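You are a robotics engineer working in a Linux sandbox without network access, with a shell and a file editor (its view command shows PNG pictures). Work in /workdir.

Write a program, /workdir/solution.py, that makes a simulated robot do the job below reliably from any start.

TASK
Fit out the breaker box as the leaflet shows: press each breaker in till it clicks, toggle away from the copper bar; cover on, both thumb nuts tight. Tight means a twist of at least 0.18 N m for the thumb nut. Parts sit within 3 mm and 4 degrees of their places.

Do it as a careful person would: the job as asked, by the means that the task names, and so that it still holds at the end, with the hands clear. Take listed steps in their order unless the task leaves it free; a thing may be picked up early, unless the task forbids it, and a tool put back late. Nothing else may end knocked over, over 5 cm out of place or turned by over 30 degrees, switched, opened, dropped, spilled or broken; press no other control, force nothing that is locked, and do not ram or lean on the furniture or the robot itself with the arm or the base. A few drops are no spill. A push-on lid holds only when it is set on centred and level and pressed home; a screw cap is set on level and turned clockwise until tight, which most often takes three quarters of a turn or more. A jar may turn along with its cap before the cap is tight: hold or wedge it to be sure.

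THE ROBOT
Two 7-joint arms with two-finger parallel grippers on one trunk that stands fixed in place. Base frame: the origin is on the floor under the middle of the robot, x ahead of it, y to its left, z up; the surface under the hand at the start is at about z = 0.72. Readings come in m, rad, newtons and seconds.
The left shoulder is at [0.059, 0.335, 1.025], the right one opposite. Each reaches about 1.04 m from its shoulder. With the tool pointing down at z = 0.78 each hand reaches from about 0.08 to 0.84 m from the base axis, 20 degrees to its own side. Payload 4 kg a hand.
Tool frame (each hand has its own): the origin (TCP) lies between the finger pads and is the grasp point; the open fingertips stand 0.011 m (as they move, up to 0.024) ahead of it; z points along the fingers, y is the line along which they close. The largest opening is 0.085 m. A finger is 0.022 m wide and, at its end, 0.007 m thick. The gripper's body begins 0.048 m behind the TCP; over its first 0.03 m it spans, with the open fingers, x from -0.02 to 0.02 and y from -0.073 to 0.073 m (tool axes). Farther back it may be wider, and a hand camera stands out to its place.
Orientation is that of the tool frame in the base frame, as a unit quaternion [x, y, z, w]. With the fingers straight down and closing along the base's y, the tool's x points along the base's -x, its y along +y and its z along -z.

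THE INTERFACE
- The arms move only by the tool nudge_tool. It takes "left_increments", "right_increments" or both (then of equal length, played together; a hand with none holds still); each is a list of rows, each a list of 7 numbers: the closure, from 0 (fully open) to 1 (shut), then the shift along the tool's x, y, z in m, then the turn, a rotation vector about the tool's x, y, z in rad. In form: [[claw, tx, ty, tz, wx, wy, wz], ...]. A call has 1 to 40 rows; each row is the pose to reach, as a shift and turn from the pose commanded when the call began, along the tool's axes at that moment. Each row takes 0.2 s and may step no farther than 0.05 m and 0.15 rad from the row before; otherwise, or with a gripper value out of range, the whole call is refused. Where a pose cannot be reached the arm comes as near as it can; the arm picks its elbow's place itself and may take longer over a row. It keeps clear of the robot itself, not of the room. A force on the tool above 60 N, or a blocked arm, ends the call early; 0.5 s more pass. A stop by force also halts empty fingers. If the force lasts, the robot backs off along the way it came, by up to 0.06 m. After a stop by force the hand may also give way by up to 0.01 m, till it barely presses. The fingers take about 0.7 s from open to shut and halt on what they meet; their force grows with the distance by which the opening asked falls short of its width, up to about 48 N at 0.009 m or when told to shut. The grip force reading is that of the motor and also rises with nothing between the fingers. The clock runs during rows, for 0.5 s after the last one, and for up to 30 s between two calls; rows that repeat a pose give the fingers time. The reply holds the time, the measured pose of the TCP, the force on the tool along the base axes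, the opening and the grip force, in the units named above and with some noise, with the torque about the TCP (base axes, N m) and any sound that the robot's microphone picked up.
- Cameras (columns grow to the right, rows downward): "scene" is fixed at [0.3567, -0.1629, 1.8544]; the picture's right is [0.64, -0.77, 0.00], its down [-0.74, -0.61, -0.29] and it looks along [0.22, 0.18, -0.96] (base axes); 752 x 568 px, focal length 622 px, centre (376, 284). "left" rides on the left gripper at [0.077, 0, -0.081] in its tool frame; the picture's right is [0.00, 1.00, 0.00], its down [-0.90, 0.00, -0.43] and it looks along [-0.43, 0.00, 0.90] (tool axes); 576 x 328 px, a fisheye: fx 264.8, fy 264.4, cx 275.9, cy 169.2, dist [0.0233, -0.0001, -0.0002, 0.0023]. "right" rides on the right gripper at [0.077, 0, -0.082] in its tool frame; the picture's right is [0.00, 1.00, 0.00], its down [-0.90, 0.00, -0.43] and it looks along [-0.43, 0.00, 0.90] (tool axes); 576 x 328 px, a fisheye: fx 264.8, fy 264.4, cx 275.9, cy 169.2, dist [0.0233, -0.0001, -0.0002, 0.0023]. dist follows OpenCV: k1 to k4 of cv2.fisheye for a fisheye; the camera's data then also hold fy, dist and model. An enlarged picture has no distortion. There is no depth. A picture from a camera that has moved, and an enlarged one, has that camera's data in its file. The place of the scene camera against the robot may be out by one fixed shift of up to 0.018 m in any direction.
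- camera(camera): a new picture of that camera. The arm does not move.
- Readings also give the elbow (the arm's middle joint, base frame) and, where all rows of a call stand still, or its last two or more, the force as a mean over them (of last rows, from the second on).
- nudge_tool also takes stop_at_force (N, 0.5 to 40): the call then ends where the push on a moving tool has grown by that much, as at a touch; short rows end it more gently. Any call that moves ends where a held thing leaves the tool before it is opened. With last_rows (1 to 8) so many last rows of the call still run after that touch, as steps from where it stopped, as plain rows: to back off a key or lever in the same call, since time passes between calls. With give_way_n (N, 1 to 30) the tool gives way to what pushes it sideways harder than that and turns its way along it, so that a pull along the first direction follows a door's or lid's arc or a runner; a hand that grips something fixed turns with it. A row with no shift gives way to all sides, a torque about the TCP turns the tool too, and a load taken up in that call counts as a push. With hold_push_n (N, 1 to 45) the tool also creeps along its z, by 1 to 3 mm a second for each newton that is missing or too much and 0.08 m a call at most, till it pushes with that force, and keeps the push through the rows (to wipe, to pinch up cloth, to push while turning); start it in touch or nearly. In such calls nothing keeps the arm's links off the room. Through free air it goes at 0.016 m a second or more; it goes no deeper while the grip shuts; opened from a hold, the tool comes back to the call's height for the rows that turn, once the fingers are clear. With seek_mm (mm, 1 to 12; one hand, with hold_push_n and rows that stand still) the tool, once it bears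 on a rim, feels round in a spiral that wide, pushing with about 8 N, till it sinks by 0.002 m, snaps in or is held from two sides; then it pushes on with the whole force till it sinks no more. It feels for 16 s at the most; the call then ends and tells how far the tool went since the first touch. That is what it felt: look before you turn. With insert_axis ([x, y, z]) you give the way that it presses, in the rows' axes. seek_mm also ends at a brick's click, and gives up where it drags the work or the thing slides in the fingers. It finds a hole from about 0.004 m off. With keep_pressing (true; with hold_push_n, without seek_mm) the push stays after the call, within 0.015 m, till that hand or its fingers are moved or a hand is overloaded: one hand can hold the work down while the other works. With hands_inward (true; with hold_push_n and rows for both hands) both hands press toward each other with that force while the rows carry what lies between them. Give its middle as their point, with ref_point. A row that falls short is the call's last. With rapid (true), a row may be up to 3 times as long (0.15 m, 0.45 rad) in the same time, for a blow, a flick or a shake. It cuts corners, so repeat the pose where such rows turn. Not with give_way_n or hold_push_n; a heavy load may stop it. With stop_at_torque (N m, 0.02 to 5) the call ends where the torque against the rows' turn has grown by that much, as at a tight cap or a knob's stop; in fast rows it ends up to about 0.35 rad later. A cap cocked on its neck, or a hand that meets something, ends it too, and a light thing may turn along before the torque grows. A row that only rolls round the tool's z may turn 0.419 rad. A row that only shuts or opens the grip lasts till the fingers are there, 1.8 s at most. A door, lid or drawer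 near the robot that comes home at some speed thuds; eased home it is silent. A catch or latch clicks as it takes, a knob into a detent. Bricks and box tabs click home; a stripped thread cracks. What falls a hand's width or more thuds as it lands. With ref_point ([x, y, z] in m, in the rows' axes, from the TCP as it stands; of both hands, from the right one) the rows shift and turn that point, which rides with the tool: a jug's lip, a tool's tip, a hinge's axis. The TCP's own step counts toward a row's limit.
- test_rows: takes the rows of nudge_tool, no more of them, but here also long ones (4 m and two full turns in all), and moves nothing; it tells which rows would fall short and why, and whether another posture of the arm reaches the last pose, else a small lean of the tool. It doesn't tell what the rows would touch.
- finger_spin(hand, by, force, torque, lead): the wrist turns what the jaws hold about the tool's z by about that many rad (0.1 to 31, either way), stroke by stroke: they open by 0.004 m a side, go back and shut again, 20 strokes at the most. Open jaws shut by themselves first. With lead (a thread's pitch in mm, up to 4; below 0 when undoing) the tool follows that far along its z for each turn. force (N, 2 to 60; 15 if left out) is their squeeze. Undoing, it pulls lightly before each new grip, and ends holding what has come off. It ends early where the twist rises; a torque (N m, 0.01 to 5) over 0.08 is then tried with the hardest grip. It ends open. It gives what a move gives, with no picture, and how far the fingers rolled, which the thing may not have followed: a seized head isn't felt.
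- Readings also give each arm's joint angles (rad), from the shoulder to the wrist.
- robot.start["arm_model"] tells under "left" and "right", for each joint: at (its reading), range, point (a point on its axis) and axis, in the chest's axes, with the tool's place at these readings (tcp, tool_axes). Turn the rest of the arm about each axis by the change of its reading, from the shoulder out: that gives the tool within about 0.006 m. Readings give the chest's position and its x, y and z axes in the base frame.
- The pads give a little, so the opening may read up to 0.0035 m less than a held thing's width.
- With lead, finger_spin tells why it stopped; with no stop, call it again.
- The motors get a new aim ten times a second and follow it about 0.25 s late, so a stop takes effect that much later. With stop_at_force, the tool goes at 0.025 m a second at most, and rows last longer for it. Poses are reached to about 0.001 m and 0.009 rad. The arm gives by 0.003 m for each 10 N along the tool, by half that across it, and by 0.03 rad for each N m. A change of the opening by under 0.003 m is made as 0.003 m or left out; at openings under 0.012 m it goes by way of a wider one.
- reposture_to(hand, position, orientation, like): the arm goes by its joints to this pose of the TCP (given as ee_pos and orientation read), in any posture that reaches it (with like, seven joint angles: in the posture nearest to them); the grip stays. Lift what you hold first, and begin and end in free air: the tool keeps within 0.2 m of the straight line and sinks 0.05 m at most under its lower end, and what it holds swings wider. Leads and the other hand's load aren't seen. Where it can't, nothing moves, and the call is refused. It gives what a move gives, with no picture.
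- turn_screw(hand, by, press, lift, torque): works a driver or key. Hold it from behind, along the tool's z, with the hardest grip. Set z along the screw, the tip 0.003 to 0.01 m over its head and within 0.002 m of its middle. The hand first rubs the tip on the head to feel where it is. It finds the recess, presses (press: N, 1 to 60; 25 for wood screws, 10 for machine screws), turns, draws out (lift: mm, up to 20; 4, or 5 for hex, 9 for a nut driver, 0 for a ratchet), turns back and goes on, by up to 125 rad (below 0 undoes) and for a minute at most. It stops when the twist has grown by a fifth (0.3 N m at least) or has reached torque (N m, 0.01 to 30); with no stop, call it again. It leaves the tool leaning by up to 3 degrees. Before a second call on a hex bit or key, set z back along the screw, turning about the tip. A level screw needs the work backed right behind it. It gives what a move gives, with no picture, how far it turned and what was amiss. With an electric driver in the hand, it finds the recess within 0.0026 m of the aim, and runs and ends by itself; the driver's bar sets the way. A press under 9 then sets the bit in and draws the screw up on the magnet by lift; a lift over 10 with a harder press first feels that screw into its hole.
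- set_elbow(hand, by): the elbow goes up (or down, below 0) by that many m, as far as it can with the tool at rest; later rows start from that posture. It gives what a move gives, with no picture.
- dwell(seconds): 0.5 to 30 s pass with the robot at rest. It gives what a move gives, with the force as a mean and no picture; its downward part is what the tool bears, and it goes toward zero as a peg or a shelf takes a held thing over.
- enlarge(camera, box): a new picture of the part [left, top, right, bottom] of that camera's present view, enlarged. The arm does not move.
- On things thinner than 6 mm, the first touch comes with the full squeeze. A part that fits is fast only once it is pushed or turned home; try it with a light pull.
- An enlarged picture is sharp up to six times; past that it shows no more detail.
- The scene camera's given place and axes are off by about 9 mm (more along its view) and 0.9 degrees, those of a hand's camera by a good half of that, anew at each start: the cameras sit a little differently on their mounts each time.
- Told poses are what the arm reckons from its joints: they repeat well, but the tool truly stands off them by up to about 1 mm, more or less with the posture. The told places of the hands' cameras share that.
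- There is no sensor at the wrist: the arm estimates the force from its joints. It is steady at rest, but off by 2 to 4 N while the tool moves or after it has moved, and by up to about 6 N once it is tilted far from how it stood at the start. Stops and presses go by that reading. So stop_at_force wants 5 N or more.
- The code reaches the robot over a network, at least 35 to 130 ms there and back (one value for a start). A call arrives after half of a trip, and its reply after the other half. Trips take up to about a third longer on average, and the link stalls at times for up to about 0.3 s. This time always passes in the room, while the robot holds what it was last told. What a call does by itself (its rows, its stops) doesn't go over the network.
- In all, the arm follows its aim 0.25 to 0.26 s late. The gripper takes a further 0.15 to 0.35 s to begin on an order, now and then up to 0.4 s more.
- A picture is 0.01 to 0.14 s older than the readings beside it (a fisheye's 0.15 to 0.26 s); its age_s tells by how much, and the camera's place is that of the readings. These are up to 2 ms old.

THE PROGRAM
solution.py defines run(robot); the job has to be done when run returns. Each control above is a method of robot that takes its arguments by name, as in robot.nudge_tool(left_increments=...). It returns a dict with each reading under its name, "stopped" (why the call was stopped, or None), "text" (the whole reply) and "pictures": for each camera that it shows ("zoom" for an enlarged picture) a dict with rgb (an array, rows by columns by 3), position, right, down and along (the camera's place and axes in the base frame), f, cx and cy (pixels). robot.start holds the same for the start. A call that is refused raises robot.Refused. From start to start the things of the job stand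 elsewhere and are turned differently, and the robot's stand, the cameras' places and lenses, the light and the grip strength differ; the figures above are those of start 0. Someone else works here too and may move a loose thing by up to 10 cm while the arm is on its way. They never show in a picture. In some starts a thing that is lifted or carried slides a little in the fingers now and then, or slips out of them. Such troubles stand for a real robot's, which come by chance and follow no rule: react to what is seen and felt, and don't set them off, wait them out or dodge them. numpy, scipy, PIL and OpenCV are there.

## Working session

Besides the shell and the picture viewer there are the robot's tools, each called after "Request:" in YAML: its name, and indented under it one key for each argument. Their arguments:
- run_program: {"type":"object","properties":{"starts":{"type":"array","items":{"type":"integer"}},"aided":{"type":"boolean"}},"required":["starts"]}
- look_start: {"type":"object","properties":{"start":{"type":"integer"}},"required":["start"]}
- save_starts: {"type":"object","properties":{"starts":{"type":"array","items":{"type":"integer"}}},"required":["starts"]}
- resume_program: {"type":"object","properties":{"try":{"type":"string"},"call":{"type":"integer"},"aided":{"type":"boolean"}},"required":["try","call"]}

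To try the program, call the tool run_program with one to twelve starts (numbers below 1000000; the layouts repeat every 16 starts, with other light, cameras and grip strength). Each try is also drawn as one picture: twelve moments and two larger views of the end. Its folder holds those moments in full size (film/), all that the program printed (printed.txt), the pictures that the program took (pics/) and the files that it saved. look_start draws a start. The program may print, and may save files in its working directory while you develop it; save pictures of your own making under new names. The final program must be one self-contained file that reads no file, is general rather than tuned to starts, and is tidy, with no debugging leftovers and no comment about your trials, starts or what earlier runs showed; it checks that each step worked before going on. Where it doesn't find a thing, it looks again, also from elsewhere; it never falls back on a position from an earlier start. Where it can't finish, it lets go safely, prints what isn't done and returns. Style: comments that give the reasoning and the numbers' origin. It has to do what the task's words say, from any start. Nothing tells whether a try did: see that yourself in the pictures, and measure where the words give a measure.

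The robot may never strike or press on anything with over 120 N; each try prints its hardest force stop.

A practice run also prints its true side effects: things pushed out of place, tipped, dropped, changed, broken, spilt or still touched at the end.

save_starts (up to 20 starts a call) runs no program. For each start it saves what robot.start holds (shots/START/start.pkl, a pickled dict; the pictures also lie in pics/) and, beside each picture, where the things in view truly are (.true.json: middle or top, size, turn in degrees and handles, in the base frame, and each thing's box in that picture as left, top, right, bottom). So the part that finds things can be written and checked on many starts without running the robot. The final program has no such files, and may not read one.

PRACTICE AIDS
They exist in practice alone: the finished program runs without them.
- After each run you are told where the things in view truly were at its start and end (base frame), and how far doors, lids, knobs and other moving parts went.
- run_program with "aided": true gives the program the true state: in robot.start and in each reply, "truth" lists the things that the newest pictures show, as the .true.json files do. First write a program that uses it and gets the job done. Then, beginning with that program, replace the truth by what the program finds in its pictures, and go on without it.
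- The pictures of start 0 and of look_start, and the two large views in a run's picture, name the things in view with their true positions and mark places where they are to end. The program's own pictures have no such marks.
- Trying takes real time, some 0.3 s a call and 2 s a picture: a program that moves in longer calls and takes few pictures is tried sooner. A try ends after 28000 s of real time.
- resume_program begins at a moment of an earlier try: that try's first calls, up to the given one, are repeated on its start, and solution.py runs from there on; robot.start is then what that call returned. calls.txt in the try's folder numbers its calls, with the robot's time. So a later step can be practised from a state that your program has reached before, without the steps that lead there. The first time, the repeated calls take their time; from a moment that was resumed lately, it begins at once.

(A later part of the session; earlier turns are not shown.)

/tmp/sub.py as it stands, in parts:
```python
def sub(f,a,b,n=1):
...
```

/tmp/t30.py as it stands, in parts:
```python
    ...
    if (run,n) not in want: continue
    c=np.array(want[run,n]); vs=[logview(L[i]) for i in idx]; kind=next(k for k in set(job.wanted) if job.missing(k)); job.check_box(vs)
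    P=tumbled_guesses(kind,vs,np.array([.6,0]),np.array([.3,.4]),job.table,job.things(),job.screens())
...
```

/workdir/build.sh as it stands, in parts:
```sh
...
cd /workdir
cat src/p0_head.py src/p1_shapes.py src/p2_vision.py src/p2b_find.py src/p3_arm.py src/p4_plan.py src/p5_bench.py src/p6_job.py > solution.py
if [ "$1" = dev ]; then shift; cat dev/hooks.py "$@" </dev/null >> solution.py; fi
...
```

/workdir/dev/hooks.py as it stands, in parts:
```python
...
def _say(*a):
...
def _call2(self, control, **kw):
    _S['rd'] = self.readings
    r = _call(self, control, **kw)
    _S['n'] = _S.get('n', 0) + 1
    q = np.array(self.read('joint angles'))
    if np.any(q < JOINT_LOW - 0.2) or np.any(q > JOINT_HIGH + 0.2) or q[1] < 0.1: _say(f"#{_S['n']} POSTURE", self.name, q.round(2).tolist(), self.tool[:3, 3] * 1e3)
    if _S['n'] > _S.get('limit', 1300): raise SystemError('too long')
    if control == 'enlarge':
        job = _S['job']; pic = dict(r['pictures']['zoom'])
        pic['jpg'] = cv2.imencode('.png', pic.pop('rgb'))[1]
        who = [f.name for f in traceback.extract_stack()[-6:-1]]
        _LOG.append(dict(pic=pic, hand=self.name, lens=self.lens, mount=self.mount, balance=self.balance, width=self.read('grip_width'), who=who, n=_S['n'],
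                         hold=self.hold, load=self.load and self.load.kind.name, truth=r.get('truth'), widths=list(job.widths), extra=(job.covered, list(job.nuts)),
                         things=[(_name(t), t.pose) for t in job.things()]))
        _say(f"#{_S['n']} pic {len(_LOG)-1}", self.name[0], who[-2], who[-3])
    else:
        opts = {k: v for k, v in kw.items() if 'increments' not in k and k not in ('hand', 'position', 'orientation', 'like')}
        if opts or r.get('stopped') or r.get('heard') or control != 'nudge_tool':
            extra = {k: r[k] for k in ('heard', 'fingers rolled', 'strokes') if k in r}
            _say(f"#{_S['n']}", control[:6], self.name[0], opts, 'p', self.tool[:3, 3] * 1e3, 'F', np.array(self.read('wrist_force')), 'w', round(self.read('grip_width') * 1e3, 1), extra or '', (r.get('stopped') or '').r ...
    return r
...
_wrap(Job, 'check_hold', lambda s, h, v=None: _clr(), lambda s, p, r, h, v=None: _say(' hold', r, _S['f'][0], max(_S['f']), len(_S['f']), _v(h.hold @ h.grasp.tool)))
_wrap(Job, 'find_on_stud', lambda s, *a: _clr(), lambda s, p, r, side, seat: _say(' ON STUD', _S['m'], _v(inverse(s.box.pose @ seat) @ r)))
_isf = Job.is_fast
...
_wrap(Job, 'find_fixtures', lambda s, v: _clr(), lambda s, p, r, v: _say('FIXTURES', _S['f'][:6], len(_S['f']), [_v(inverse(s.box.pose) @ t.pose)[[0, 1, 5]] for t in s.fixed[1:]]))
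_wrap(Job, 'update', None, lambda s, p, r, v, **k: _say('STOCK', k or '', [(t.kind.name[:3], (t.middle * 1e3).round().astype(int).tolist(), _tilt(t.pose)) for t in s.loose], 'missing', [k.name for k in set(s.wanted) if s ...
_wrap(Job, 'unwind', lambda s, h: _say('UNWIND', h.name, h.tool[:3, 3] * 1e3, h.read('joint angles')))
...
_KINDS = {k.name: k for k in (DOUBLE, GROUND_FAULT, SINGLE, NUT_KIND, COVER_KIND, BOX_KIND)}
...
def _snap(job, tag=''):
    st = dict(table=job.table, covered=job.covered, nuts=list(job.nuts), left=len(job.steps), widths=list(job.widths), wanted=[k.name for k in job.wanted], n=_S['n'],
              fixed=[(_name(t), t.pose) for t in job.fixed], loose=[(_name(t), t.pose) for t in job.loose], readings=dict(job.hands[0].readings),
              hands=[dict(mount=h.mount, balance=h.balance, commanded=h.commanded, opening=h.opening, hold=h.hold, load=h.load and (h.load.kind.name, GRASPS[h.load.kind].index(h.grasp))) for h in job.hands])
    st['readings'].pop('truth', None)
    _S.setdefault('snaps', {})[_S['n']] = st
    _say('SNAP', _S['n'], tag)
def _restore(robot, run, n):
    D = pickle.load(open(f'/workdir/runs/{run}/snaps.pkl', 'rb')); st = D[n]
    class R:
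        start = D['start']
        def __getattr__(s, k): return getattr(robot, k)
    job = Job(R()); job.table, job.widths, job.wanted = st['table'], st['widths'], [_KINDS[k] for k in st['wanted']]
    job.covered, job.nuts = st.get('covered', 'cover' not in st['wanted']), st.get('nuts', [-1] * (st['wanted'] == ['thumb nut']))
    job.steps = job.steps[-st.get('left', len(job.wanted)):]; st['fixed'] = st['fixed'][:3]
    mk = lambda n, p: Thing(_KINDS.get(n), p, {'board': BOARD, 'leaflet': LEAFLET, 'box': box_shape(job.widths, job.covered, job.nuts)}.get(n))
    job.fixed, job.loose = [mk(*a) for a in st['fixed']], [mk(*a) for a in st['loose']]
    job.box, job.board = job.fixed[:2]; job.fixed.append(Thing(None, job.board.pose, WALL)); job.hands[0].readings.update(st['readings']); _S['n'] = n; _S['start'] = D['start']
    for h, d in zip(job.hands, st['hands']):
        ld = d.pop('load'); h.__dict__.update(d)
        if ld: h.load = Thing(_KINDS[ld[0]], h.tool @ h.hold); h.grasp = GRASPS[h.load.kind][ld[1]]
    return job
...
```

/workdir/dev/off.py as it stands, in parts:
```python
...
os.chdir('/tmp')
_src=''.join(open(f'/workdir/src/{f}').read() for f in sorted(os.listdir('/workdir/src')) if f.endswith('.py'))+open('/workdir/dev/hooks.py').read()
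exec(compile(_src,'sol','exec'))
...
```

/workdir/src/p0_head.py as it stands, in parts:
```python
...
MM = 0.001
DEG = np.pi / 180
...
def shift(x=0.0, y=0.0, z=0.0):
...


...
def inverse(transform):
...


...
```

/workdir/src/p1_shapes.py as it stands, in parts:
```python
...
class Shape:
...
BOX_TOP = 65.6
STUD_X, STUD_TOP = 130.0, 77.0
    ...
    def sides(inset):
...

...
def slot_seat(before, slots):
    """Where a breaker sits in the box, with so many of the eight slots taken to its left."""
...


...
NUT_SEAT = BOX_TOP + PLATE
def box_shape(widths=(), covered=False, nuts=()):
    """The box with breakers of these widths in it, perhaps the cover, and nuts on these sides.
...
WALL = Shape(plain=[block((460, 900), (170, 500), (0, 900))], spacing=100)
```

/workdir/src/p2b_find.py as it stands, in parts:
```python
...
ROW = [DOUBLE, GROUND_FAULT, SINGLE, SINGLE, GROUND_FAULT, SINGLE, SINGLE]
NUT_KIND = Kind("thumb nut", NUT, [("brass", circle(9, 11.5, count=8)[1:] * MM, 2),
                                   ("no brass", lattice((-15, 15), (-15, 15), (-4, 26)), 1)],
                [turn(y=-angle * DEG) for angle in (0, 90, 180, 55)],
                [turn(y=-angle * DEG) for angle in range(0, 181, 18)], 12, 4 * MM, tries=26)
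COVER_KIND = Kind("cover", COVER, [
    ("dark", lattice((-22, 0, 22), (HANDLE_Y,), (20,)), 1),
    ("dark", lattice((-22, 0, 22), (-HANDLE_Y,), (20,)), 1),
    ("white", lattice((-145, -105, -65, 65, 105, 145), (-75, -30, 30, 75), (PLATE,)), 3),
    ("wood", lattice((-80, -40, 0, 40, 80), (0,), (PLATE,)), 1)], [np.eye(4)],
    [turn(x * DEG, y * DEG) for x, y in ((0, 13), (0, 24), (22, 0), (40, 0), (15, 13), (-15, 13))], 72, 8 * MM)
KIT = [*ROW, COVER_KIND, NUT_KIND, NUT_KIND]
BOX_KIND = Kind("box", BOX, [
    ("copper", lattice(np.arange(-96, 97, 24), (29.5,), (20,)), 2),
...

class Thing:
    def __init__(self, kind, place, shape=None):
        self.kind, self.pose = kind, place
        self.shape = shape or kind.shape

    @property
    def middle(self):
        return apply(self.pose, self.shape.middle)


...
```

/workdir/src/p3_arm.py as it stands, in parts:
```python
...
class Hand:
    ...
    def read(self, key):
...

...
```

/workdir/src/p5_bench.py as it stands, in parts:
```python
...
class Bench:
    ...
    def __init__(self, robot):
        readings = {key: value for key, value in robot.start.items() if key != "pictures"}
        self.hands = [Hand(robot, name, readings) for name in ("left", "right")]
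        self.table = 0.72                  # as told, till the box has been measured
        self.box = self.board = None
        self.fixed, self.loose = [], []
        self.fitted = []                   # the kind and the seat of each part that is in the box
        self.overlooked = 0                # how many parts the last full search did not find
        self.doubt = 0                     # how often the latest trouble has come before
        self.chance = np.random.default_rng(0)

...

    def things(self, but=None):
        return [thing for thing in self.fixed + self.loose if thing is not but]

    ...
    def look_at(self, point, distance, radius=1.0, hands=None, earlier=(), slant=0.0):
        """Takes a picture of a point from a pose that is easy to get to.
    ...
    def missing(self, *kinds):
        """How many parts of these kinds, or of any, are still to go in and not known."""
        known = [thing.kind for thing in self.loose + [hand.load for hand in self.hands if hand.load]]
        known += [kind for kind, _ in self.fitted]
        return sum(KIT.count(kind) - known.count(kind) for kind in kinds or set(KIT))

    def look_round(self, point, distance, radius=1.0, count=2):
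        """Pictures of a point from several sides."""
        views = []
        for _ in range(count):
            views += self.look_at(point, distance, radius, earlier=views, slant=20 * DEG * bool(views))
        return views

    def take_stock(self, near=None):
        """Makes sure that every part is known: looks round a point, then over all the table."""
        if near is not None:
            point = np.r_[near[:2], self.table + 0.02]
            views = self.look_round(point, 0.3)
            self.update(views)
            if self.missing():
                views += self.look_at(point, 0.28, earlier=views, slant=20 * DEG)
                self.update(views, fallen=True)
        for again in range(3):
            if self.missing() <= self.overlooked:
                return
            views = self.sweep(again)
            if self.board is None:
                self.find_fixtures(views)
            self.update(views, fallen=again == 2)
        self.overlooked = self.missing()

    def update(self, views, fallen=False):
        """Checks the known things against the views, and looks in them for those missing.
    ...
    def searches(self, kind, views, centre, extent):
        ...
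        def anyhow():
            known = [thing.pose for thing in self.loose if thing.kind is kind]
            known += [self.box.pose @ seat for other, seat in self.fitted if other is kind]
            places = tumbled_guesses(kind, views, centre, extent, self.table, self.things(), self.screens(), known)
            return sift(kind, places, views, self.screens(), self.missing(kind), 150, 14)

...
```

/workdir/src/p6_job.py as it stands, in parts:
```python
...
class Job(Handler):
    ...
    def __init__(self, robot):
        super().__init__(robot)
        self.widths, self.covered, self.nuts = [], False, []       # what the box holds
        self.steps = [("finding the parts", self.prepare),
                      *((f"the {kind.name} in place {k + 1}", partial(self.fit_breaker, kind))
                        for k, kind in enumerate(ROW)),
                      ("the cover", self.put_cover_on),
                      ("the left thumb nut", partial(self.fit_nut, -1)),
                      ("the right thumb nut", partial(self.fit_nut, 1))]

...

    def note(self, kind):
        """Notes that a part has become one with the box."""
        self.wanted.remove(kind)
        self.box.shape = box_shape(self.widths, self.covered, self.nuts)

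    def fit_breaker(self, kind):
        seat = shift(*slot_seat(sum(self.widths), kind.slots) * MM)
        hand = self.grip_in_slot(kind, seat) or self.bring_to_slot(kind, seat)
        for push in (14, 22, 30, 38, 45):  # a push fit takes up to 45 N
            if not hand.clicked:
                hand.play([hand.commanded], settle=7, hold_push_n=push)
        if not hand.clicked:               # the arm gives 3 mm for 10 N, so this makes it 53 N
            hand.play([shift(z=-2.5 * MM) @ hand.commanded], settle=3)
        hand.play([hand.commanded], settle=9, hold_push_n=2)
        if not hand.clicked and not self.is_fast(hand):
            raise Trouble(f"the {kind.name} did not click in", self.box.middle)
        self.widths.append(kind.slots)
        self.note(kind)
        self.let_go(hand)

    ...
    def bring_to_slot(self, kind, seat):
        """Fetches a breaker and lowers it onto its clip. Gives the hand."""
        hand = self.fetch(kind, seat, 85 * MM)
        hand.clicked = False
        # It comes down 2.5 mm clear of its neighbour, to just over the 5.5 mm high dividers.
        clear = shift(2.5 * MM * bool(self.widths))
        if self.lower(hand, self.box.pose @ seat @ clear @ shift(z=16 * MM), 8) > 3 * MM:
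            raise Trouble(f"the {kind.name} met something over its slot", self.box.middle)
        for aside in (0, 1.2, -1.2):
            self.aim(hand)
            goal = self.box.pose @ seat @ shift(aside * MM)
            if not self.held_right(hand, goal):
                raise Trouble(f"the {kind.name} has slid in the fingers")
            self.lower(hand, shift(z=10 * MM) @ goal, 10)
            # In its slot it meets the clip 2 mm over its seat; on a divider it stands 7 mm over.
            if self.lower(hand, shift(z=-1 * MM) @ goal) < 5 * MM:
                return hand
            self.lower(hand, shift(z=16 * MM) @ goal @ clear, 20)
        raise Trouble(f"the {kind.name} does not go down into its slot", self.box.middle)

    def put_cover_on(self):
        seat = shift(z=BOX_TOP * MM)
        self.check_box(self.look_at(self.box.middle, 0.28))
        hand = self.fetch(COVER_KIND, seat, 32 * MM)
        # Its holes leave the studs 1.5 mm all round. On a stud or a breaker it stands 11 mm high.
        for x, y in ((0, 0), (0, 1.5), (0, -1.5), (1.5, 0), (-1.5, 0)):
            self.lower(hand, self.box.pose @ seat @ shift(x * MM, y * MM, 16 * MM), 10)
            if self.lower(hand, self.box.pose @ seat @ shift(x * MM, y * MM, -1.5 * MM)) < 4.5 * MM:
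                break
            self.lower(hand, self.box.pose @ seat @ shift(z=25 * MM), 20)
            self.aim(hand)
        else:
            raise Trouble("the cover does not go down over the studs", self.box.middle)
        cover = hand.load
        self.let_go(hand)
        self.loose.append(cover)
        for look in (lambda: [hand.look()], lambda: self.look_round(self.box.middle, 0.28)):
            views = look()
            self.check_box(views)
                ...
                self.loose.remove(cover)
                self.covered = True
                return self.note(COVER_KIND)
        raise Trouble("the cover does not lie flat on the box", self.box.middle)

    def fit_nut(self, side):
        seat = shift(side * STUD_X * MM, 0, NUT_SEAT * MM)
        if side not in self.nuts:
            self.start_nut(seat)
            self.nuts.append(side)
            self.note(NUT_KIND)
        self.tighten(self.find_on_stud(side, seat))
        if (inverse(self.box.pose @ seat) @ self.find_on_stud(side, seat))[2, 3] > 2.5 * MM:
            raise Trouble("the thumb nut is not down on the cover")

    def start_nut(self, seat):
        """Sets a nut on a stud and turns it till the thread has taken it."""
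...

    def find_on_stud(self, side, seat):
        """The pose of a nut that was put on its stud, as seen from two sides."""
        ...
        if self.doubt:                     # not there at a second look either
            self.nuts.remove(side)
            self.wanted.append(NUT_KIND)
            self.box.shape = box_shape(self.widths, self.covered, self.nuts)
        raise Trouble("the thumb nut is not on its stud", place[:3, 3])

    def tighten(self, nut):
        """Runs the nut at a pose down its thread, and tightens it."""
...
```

```bash
cd /workdir && cat > /tmp/e1.py <<'EOF'
exec(open('/tmp/sub.py').read())
sub('src/p2b_find.py','''KIT = [*ROW, COVER_KIND, NUT_KIND, NUT_KIND]
''','')
sub('src/p2b_find.py','''

class Thing:''','''
# The parts in the order in which they go in, and their poses in the box.
KIT = [*ROW, COVER_KIND, NUT_KIND, NUT_KIND]
SEATS = [*(shift(*slot_seat(sum(kind.slots for kind in ROW[:k]), ROW[k].slots) * MM) for k in range(len(ROW))),
         shift(z=BOX_TOP * MM), *(shift(side * STUD_X * MM, 0, NUT_SEAT * MM) for side in (-1, 1))]


class Thing:''')
sub('src/p5_bench.py','''        self.fitted = []                   # the kind and the seat of each part that is in the box
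''','''        self.fitted = 0                    # how many of the kit's parts have become one with the box
''')
sub('src/p5_bench.py','''        known += [kind for kind, _ in self.fitted]
        return sum(KIT.count(kind) - known''','''        return sum(KIT[self.fitted:].count(kind) - known''')
sub('src/p5_bench.py','''for other, seat in self.fitted if other is kind]''','''for other, seat in zip(KIT[:self.fitted], SEATS) if other is kind]''')
sub('src/p5_bench.py','''    def things(self, but=None):''','''    def note(self, fitted):
        self.fitted, rest = fitted, KIT[len(ROW):fitted]
        self.box.shape = box_shape([kind.slots for kind in ROW[:fitted]], COVER_KIND in rest, (-1, 1)[:rest.count(NUT_KIND)])

    def things(self, but=None):''')
sub('src/p6_job.py','''        self.widths, self.covered, self.nuts = [], False, []       # what the box holds
''','')
sub('src/p6_job.py','''partial(self.fit_breaker, kind))''','''partial(self.fit_breaker, kind, SEATS[k]))''')
sub('src/p6_job.py','''                      ("the cover", self.put_cover_on),
                      ("the left thumb nut", partial(self.fit_nut, -1)),
                      ("the right thumb nut", partial(self.fit_nut, 1))]''','''                      ("the cover", partial(self.put_cover_on, SEATS[-3])),
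                      ("the left thumb nut", partial(self.fit_nut, len(KIT) - 2)),
                      ("the right thumb nut", partial(self.fit_nut, len(KIT) - 1))]''')
sub('src/p6_job.py','''    def note(self, kind):
        """Notes that a part has become one with the box."""
        self.wanted.remove(kind)
        self.box.shape = box_shape(self.widths, self.covered, self.nuts)

    def fit_breaker(self, kind):
        seat = shift(*slot_seat(sum(self.widths), kind.slots) * MM)
''','''    def fit_breaker(self, kind, seat):
''')
sub('src/p6_job.py','''        self.widths.append(kind.slots)
        self.note(kind)
''','''        self.note(self.fitted + 1)
''')
sub('src/p6_job.py','bool(self.widths)','bool(self.fitted)')
sub('src/p6_job.py','''    def put_cover_on(self):
        seat = shift(z=BOX_TOP * MM)
''','''    def put_cover_on(self, seat):
''')
sub('src/p6_job.py','''                self.covered = True
                return self.note(COVER_KIND)''','''                return self.note(self.fitted + 1)''')
sub('src/p6_job.py','''    def fit_nut(self, side):
        seat = shift(side * STUD_X * MM, 0, NUT_SEAT * MM)
        if side not in self.nuts:
            self.start_nut(seat)
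            self.nuts.append(side)
            self.note(NUT_KIND)
        self.tighten(self.find_on_stud(side, seat))
        if (inverse(self.box.pose @ seat) @ self.find_on_stud(side, seat))[2, 3] > 2.5 * MM:''','''    def fit_nut(self, number):
        seat = SEATS[number]
        if self.fitted == number:
            self.start_nut(seat)
            self.note(self.fitted + 1)
        self.tighten(self.find_on_stud(seat))
        if (inverse(self.box.pose @ seat) @ self.find_on_stud(seat))[2, 3] > 2.5 * MM:''')
sub('src/p6_job.py','def find_on_stud(self, side, seat):','def find_on_stud(self, seat):')
sub('src/p6_job.py','''            self.nuts.remove(side)
            self.wanted.append(NUT_KIND)
            self.box.shape = box_shape(self.widths, self.covered, self.nuts)
''','''            self.note(self.fitted - 1)
''')
sub('src/p5_bench.py','''    def look_round(self, point, distance, radius=1.0, count=2):
        """Pictures of a point from several sides."""
        views = []
        for _ in range(count):
            views += self.look_at(point, distance, radius, earlier=views, slant=20 * DEG * bool(views))
        return views
''','''    def look_round(self, point, distance, radius=1.0, count=2, earlier=()):
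        """The earlier pictures, and more of a point from other sides."""
        views = list(earlier)
        for _ in range(count):
            views += self.look_at(point, distance, radius, earlier=views, slant=20 * DEG * bool(views))
        return views
''')
sub('src/p5_bench.py','''        """Makes sure that every part is known: looks round a point, then over all the table."""''','''        """Makes sure that every part is known: looks round a point, then into the box, then over all the table."""''')
sub('src/p5_bench.py','''            if self.missing():
                views += self.look_at(point, 0.28, earlier=views, slant=20 * DEG)
                self.update(views, fallen=True)
''','''            for point, count in ((point, 1), (self.box.middle, 3)):
                if self.missing() > self.overlooked:
                    views = self.look_round(point, 0.27, count=count, earlier=views)
                    self.update(views, fallen=True)
''')
# dev tools
h=open('/workdir/dev/hooks.py').read()
h=h.replace("widths=list(job.widths), extra=(job.covered, list(job.nuts)),","widths=[k.slots for k in ROW[:job.fitted]], extra=(job.fitted > 7, [-1, 1][:max(job.fitted - 8, 0)]),")
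h=h.replace("lambda s, p, r, side, seat: _say(' ON STUD'","lambda s, p, r, seat: _say(' ON STUD'")
h=h.replace("set(s.wanted)","set(KIT)")
h=h.replace("covered=job.covered, nuts=list(job.nuts), left=len(job.steps), widths=list(job.widths), wanted=[k.name for k in job.wanted],","left=len(job.steps), wanted=[k.name for k in KIT[job.fitted:]],")
h=h.replace("job.table, job.widths, job.wanted = st['table'], st['widths'], [_KINDS[k] for k in st['wanted']]\n    job.covered, job.nuts = st.get('covered', 'cover' not in st['wanted']), st.get('nuts', [-1] * (st['wanted'] == ['thumb nut']))","job.table = st['table']")
h=h.replace("len(job.wanted)","len(st['wanted'])").replace(", 'box': box_shape(job.widths, job.covered, job.nuts)}","}").replace("job.fixed.append(Thing(None, job.board.pose, WALL));","job.fixed.append(Thing(None, job.board.pose, WALL)); job.note(10 - len(st['wanted']));")
open('/workdir/dev/hooks.py','w').write(h)
EOF
python3 /tmp/e1.py; grep -n "wanted\|\.widths" src/*.py dev/hooks.py dev/drops.py | cut -c1-120; sed -i 's/set(job.wanted)/set(KIT)/' /tmp/t28.py /tmp/t29.py /tmp/t30.py
(for r in 033_start100 033_start105; do OMP_NUM_THREADS=1 OPENBLAS_NUM_THREADS=1 python3 /tmp/t28.py $r > /tmp/o_$r.txt 2>&1; done) & OMP_NUM_THREADS=1 OPENBLAS_NUM_THREADS=1 python3 /tmp/t28.py 033_start110 > /tmp/o_033_start110.txt 2>&1; wait; cat /tmp/o_033*.txt
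```

```text
dev/hooks.py:76:    st = dict(table=job.table, left=len(job.steps), wanted=[k.name for k in KIT[job.fitted:]], n=_S['n']
dev/hooks.py:88:    job.steps = job.steps[-st.get('left', len(st['wanted'])):]; st['fixed'] = st['fixed'][:3]
dev/hooks.py:91:    job.box, job.board = job.fixed[:2]; job.fixed.append(Thing(None, job.board.pose, WALL)); job.note(10
033_start100 78 [22, 23, 24] double breaker 25 [array([602., -40., 778.])] truth [(0.602, -0.04, 0.779)]
033_start100 350 [121, 122, 123] ground-fault breaker 18 [array([539., 103., 829.])] truth [(0.539, 0.103, 0.829)]
033_start100 412 [134, 135, 136] single breaker 20 [] truth [(0.585, 0.04, 0.79)]
033_start100 471 [147, 148, 149] single breaker 2 [array([233.,  79., 732.])] truth [(0.233, 0.079, 0.732)]
033_start100 752 [253, 254, 255] ground-fault breaker 16 [array([595., -46., 774.])] truth [(0.597, -0.044, 0.773)]
033_start105 78 [25, 26, 27] double breaker 6 [] truth [(0.612, 0.095, 0.785)]
033_start105 539 [173, 174, 175] ground-fault breaker 14 [array([584.,  96., 768.])] truth [(0.583, 0.096, 0.768)]
033_start105 611 [189, 190, 191] single breaker 20 [array([540., 156., 829.])] truth [(0.54, 0.156, 0.829)]
033_start105 683 [205, 206, 207] single breaker 3 [] truth [(0.276, 0.486, 0.012)]
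033_start105 876 [267, 268, 269] ground-fault breaker 15 [array([595.,  41., 763.])] truth [(0.595, 0.041, 0.764)]
033_start110 82 found at once
033_start110 372 [131, 132, 133] ground-fault breaker 13 [array([576., -27., 767.])] truth [(0.575, -0.027, 0.767)]
033_start110 447 [147, 148, 149] single breaker 20 [array([574., -65., 767.])] truth [(0.574, -0.065, 0.768)]
033_start110 554 [171, 172, 173] single breaker 21 [array([ 592., -105.,  782.])] truth [(0.591, -0.104, 0.782)]
033_start110 687 [200, 201, 202] ground-fault breaker 19 [] truth [(0.533, 0.005, 0.792)]
033_start110 1049 [346, 347, 348] single breaker 24 [] truth [(0.596, -0.084, 0.783)]
033_start110 1110 [359, 360, 361] single breaker 25 [] truth [(0.59, -0.113, 0.79)]
033_start110 1154 [370, 371, 372] cover 17 [] truth [(0.455, 0.002, 0.776)]
033_start110 1209 [386, 387, 388] thumb nut 7 [array([596., 109., 815.])] truth [(0.596, 0.109, 0.815)]
033_start110 1268 [400, 401, 402] thumb nut 7 [array([ 523., -101.,  809.])] truth [(0.596, 0.109, 0.809), (0.522, -0.101, 0.809)]
```

```bash
cd /workdir && wc -l src/*.py dev/*.py && ls runs | tail -20 && df -h . | tail -1
```

```text
    96 src/p0_head.py
   211 src/p1_shapes.py
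   219 src/p2_vision.py
   276 src/p2b_find.py
   168 src/p3_arm.py
   209 src/p4_plan.py
   370 src/p5_bench.py
   547 src/p6_job.py
    38 dev/base0.py
    11 dev/cases.py
    28 dev/collect.py
    32 dev/cover.py
    19 dev/drops.py
   110 dev/hooks.py
    65 dev/lib.py
    57 dev/meas.py
     8 dev/off.py
  2464 total
026_start46
027_start38
027_start43
027_start46
027_start47
028_start32
028_start33
028_start34
028_start36
028_start37
028_start39
029_start33
030_start33
031_start37
032_start100
032_start105
032_start110
033_start100
033_start105
033_start110
/dev/vda        252G  6.0G   76G   8% /
```

```bash
cd /workdir && cat src/p0_head.py src/p1_shapes.py
```

```text
"""Fit out the breaker box: seven breakers, the cover and two thumb nuts.

Every thing is a small solid model whose edges are fitted to the hand cameras' pictures.
A breaker has to go in upright, held by its nose, as its neighbours leave no room at its
sides. One that lies is therefore first stood up on the bare table and then taken again.

Poses are 4 x 4 matrices in the base frame. Lengths are in m, those of the models in mm.
"""
from contextlib import suppress
from functools import cached_property, lru_cache, partial
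from itertools import product

import cv2
import numpy as np
from scipy.spatial import ConvexHull
from scipy.spatial.transform import Rotation

MM = 0.001
DEG = np.pi / 180


class Trouble(Exception):
    """A step did not work. The text says what was seen or felt, and where is the place to look."""

    def __init__(self, text, where=None):
        super().__init__(text)
        self.where = where


# ---------------------------------------------------------------------------- poses

def pose(position=(0, 0, 0), rotation=None):
    result = np.eye(4)
    result[:3, 3] = position
    if rotation is not None:
        result[:3, :3] = rotation
    return result


def shift(x=0.0, y=0.0, z=0.0):
    return pose((x, y, z))


def turn(x=0.0, y=0.0, z=0.0):
    return pose(rotation=Rotation.from_rotvec([x, y, z]).as_matrix())


def from_vector(vector):
    """The pose of a shift (three numbers) and a rotation vector (three more)."""
    return pose(vector[:3], Rotation.from_rotvec(vector[3:6]).as_matrix())


def to_vector(transform):
    return np.r_[transform[:3, 3], Rotation.from_matrix(transform[:3, :3]).as_rotvec()]


def inverse(transform):
    return np.linalg.inv(transform)


def apply(transform, points):
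    return np.asarray(points) @ transform[:3, :3].T + transform[:3, 3]


def gap(a, b):
    """Distance and angle between two poses."""
    vector = to_vector(inverse(a) @ b)
    return np.linalg.norm(vector[:3]), np.linalg.norm(vector[3:])


def heading(transform):
    """Direction of a pose's x axis, seen from above."""
    return np.arctan2(transform[1, 0], transform[0, 0])


def levelled(transform):
    return pose(transform[:3, 3]) @ turn(z=heading(transform))


def unit(vectors):
    return vectors / np.maximum(np.linalg.norm(vectors, axis=-1, keepdims=True), 1e-12)


def swing(a, b):
    """Rotation vector of the shortest turn from direction a to direction b."""
    axis = np.cross(a, b)
    return unit(axis) * np.arctan2(np.linalg.norm(axis), np.dot(a, b))


def between(a, b, count):
    """Poses on the straight way from a (left out) to b."""
    vector = to_vector(inverse(a) @ b)
    return [a @ from_vector(vector * k / count) for k in range(1, count + 1)]


FINGERS_DOWN = turn(y=np.pi)


# ---------------------------------------------------------------------------- shapes

def block(x, y, z):
    return np.array(list(product(x, y, z)), float)


def circle(radius, z, x=0.0, y=0.0, count=16):
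    angles = np.arange(count + 1) * 2 * np.pi / count
    return np.c_[x + radius * np.cos(angles), y + radius * np.sin(angles), np.full(count + 1, z)]


def cylinder(radius, z, x=0.0, y=0.0, count=16):
    return np.vstack([circle(radius, level, x, y, count) for level in z])


def chamfered(x, y, z, size):
    """A block whose upper and upright edges are cut off."""
    inner_x, inner_y, wall = (x[0] + size, x[1] - size), (y[0] + size, y[1] - size), (z[0], z[1] - size)
    return np.vstack([block(x, inner_y, wall), block(inner_x, y, wall), block(inner_x, inner_y, z)])


def mirrored(parts, axis):
    """The parts, and their mirror images across one axis."""
    flip = np.where(np.arange(3) == axis, -1, 1)
    return [np.array(part, float) * sign for part in parts for sign in (1, flip)]


def steps_along(a, b, spacing):
    count = max(1, round(np.linalg.norm(b - a) / spacing))
    return a + (np.arange(count)[:, None] + 0.5) / count * (b - a)


class Shape:
    """A thing as convex solids, each given by its corners in mm.

    Its edges are sampled for the fit to a picture: those of the solids, but for the
    `plain` ones that show none to rely on, and the further `lines`.
    """

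    def __init__(self, solids=(), plain=(), lines=(), spacing=4.0):
        hulls = [ConvexHull(np.array(corners) * MM) for corners in (*solids, *plain)]
        faces = [np.unique(hull.equations.round(7), axis=0) for hull in hulls]
        self.planes = np.vstack(faces)
        self.firsts = np.cumsum([0] + [len(f) for f in faces[:-1]])
        self.corners = np.vstack([hull.points[hull.vertices] for hull in hulls])
        self.bounds = np.array([self.corners.min(axis=0), self.corners.max(axis=0)])
        self.middle = self.bounds.mean(axis=0)
        self.radius = np.linalg.norm(self.corners - self.middle, axis=1).max()
        self.hulls, self.spacing = hulls, spacing * MM
        samples = [np.empty((0, 12))]
        for index, hull in enumerate(hulls):
            for a, b, first, second in self.edges_of(hull):
                points = steps_along(a, b, spacing * MM)
                # Where an edge touches another solid, it is a seam or lies in a dark corner.
                free = np.delete(self.depths(points), index, axis=1).min(axis=1, initial=1) > 0.6 * MM
                if index < len(solids):
                    samples += [np.r_[p, unit(b - a), first, second] for p in points[free]]
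        for line in lines:
            line = np.array(line) * MM
            for a, b in zip(line, line[1:]):
                samples += [np.r_[p, unit(b - a), np.zeros(6)] for p in steps_along(a, b, spacing * MM)]
        self.points, self.tangents, *self.normals = np.split(np.vstack(samples), 4, axis=1)

    @cached_property
    def skin(self):
        """Points all over the surface, the corners among them."""
        points = []
        for hull in self.hulls:
            for a, b, c in hull.points[hull.simplices]:
                count = int(np.linalg.norm([a - b, b - c, c - a], axis=1).max() / self.spacing) + 1
                i, j = np.array(np.triu_indices(count + 1))[:, :, None] / count
                points.append(a + j * (b - a) + i * (c - b))
        points = np.vstack(points)
        firsts = np.unique(np.rint(points / self.spacing), axis=0, return_index=True)[1]
        return np.vstack([points[firsts], self.corners])

    @staticmethod
    def edges_of(hull):
        for face, neighbours in enumerate(hull.neighbors):
            for corner, other in enumerate(neighbours):
                first, second = hull.equations[[face, other], :3]
                if face < other and first @ second < 0.9999:
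                    yield *hull.points[np.delete(hull.simplices[face], corner)], first, second

    def depths(self, points):
        """How far each point lies outside each solid, at least."""
        return np.maximum.reduceat(points @ self.planes[:, :3].T + self.planes[:, 3], self.firsts, axis=1)

    def hides(self, eye, points, margin=-0.3 * MM):
        """Whether the solids, grown by the margin, lie between the eye and each point."""
        height = self.planes[:, :3] @ eye + self.planes[:, 3] - margin
        rate = (points - eye) @ self.planes[:, :3].T
        crossing = -height / np.where(np.abs(rate) < 1e-12, 1e-12, rate)
        enter = np.maximum.reduceat(np.where(rate < 0, crossing, 0), self.firsts, axis=1)
        leave = np.minimum.reduceat(np.where(rate < 0, 1, np.minimum(crossing, 1)), self.firsts, axis=1)
        return np.any(enter < leave, axis=1)


# The sizes below were measured in the hand cameras' pictures and with the fingers.
PITCH = 25.4                               # of the slots
BOX_TOP = 65.6
STUD_X, STUD_TOP = 130.0, 77.0
SEAT = 12.8                                # a breaker's base over the box's, once clicked in
SHOULDER, NOSE_TOP = 50.2, 65.3


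def breaker_solids(slots):
    """Body, foot, nose and toggle.

    x across its thickness, y toward the notch for the copper bar, z up from its base.
    """
    def sides(inset):
        return inset - slots * PITCH / 2, slots * PITCH / 2 - inset

    return [block(sides(0.6), (-37, 37), (9.1, SHOULDER)),
            np.vstack([block(sides(1.5), (-37, 21.1), (1.4, 9.1)), block(sides(2.9), (-35.8, 21.1), (0,))]),
            np.vstack([block(sides(1.1), (-20, 20), (SHOULDER, 63.9)), block(sides(1.1), (-18.6, 18.6), (NOSE_TOP,))]),
            chamfered(sides(5.4), (-15, -5), (NOSE_TOP, 74.4), 1.5)]


def breaker_shape(slots, test_button):
    """A breaker with its rivets, and either a test button or a label and terminal screws."""
    solids = breaker_solids(slots)
    lines = mirrored([circle(2.2, slots * PITCH / 2, y, z, 6)[:, [2, 0, 1]] for y, z in ((28, 42.6), (-27.8, 18))], 0)
    if test_button:
        solids.append(chamfered((-5.9, 5.9), (10, 17), (NOSE_TOP, 68.4), 1))
    else:
        lines.append([(x, y, NOSE_TOP) for x, y in ((-9, -3), (9, -3), (9, 8), (-9, 8), (-9, -3))])
        lines += [circle(4.5, SHOULDER + 0.3, (k + 0.5 - slots / 2) * PITCH, -29, 8) for k in range(slots)]
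    return Shape(solids, lines=lines, spacing=3.5)


def slot_seat(before, slots):
    """Where a breaker sits in the box, with so many of the eight slots taken to its left."""
    return np.array([(before + slots / 2 - 4) * PITCH, 0.0, SEAT])


# The cover has the same axes as the box; z up from its underside.
PLATE, HANDLE_Y, HANDLE_TOP = 2.5, 52.0, 27.0
COVER_SOLIDS = (mirrored([block((-153, 153), (21, 83), (0, PLATE)),
                          chamfered((-30, 30), (HANDLE_Y - 6, HANDLE_Y + 6), (PLATE, HANDLE_TOP), 3)], 1)
                + mirrored([block((103, 153), (-21, 21), (0, PLATE))], 0))
COVER = Shape(COVER_SOLIDS, lines=mirrored([circle(4.5, PLATE, STUD_X, count=12)], 0), spacing=6)

# The nut's z runs along its thread, up from the hub's end. It takes six turns of 1 mm.
HUB, NUT_TOP, THREAD = 5.0, 17.0, 6.0
NUT_SOLIDS = [cylinder(13.7, (HUB, NUT_TOP), count=24), cylinder(9, (0, HUB))]
NUT = Shape(NUT_SOLIDS, lines=[circle(5, 0, count=10), circle(3.35, NUT_TOP, count=10)], spacing=3)
# The hole is countersunk at the hub's end, where the thread starts, and plain at the other.
COUNTERSINK, BORE = (Shape(plain=NUT_SOLIDS, lines=[rim], spacing=1.5) for rim in (circle(5, 0), circle(3.35, NUT_TOP)))
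NUT_SEAT = BOX_TOP + PLATE


def box_shape(widths=(), covered=False, nuts=()):
    """The box with breakers of these widths in it, perhaps the cover, and nuts on these sides.

    x along the slots from left to right, y toward the copper bar, z up from its base.
    The cover has 1.5 mm of play on the studs, so its edges tell nothing of the box.
    """
    taken = sum(widths)
    breakers = [solid + slot_seat(sum(widths[:k]), slots)
                for k, slots in enumerate(widths) for solid in breaker_solids(slots)]
    bar = [block(((taken - 4) * PITCH - 0.2, 101.8), (23.3, 35.9), (SEAT, 19.8))] if taken < 8 else []
    return Shape(mirrored([block((-149.9, 149.9), (77.2, 79.9), (0, BOX_TOP))], 1)
                 + mirrored([block((147.2, 149.9), (-79.9, 79.9), (0, BOX_TOP)),
                             block((116, 147.2), (-13.6, 13.6), (63.3, 65.3))], 0) + bar + breakers,
                 plain=mirrored([block((-104, 104), (38, 43.5), (0, 26))], 1)
                 + mirrored([cylinder(3, (65, STUD_TOP), STUD_X, count=8)], 0)
                 + [block((-150, 150), (-80, 80), (0, 2)), block((-104, 104), (-38, 38), (0, SEAT))]
                 + [solid + (0, 0, BOX_TOP) for solid in COVER_SOLIDS if covered]
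                 + [cylinder(14, (NUT_SEAT, NUT_SEAT + THREAD + NUT_TOP), side * STUD_X) for side in nuts],
                 spacing=5)


BOX = box_shape()


def fingertip(opening):
    """How far the tips stand ahead of the TCP: each finger swings on a link of 57.15 mm."""
    return (np.sqrt(57.15 ** 2 - (opening / MM / 2 - 5.44) ** 2) - 32.4) * MM


@lru_cache(maxsize=None)
def gripper_shape(millimetres):
    """The fingers at an opening, and the palm, in the tool frame."""
    y, tip = millimetres / 2, fingertip(millimetres * MM) / MM
    finger = [block((-11, 11), (y, y + 7.5), (tip - 37.5, tip)),
              block((-7.5, 7.5), (y + 7.5, y + 12.5), (tip - 44, tip - 6)),
              np.vstack([block((-19.5, 19.5), (y + 2, y + 28), (tip - 44,)),
                         block((-19.5, 19.5), (5, 67), (-92, -76))])]
    return Shape(plain=mirrored(finger, 1) + [block((-20, 20), (-41, 41), (-100, -48))], spacing=7)


# What lies behind the palm: its housing, the camera with its bracket, and the wrist.
WRIST = Shape(plain=[cylinder(38, (-100, -140), count=12), block((-54, -28), (-15, 15), (-118, -82)),
                     block((60, 105), (-20, 20), (-120, -75)), block((0, 86), (-50, 50), (-165, -134)),
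                     cylinder(55, (-140, -360), count=12)], spacing=18)

# The open pads' outlines as the hand's own camera sees them.
PADS = Shape(plain=[block((-20, 20), (-41, 41), (-100, -60))], spacing=1, lines=mirrored(
    [[(-11, 42.6, -24), (-11, 42.6, 3)], [(-4, 42.6, 10.9), (4, 42.6, 10.9)],
     [(9.5, 43.5, 9.4), (9.5, 48.5, 9.4)], [(11, 49.05, 0), (11, 49.05, 5)]], 1))

# The board that the kit lies on, and the leaflet that leans behind it, each from the table up.
BOARD = Shape([block((-480, 480), (-160, 160), (0, 12))], spacing=12)
LEAFLET = Shape([[(x, y, z) for x in (-210, 210) for y, z in ((0, 0), (135, 265), (190, 0))]], spacing=12)
# In the board's frame: the table top, and the stud wall that its far right corner is cut out for.
TABLE_TOP = block((-620, 590), (-460, 360), (0,)) * MM
WALL = Shape(plain=[block((460, 900), (170, 500), (0, 900))], spacing=100)
```

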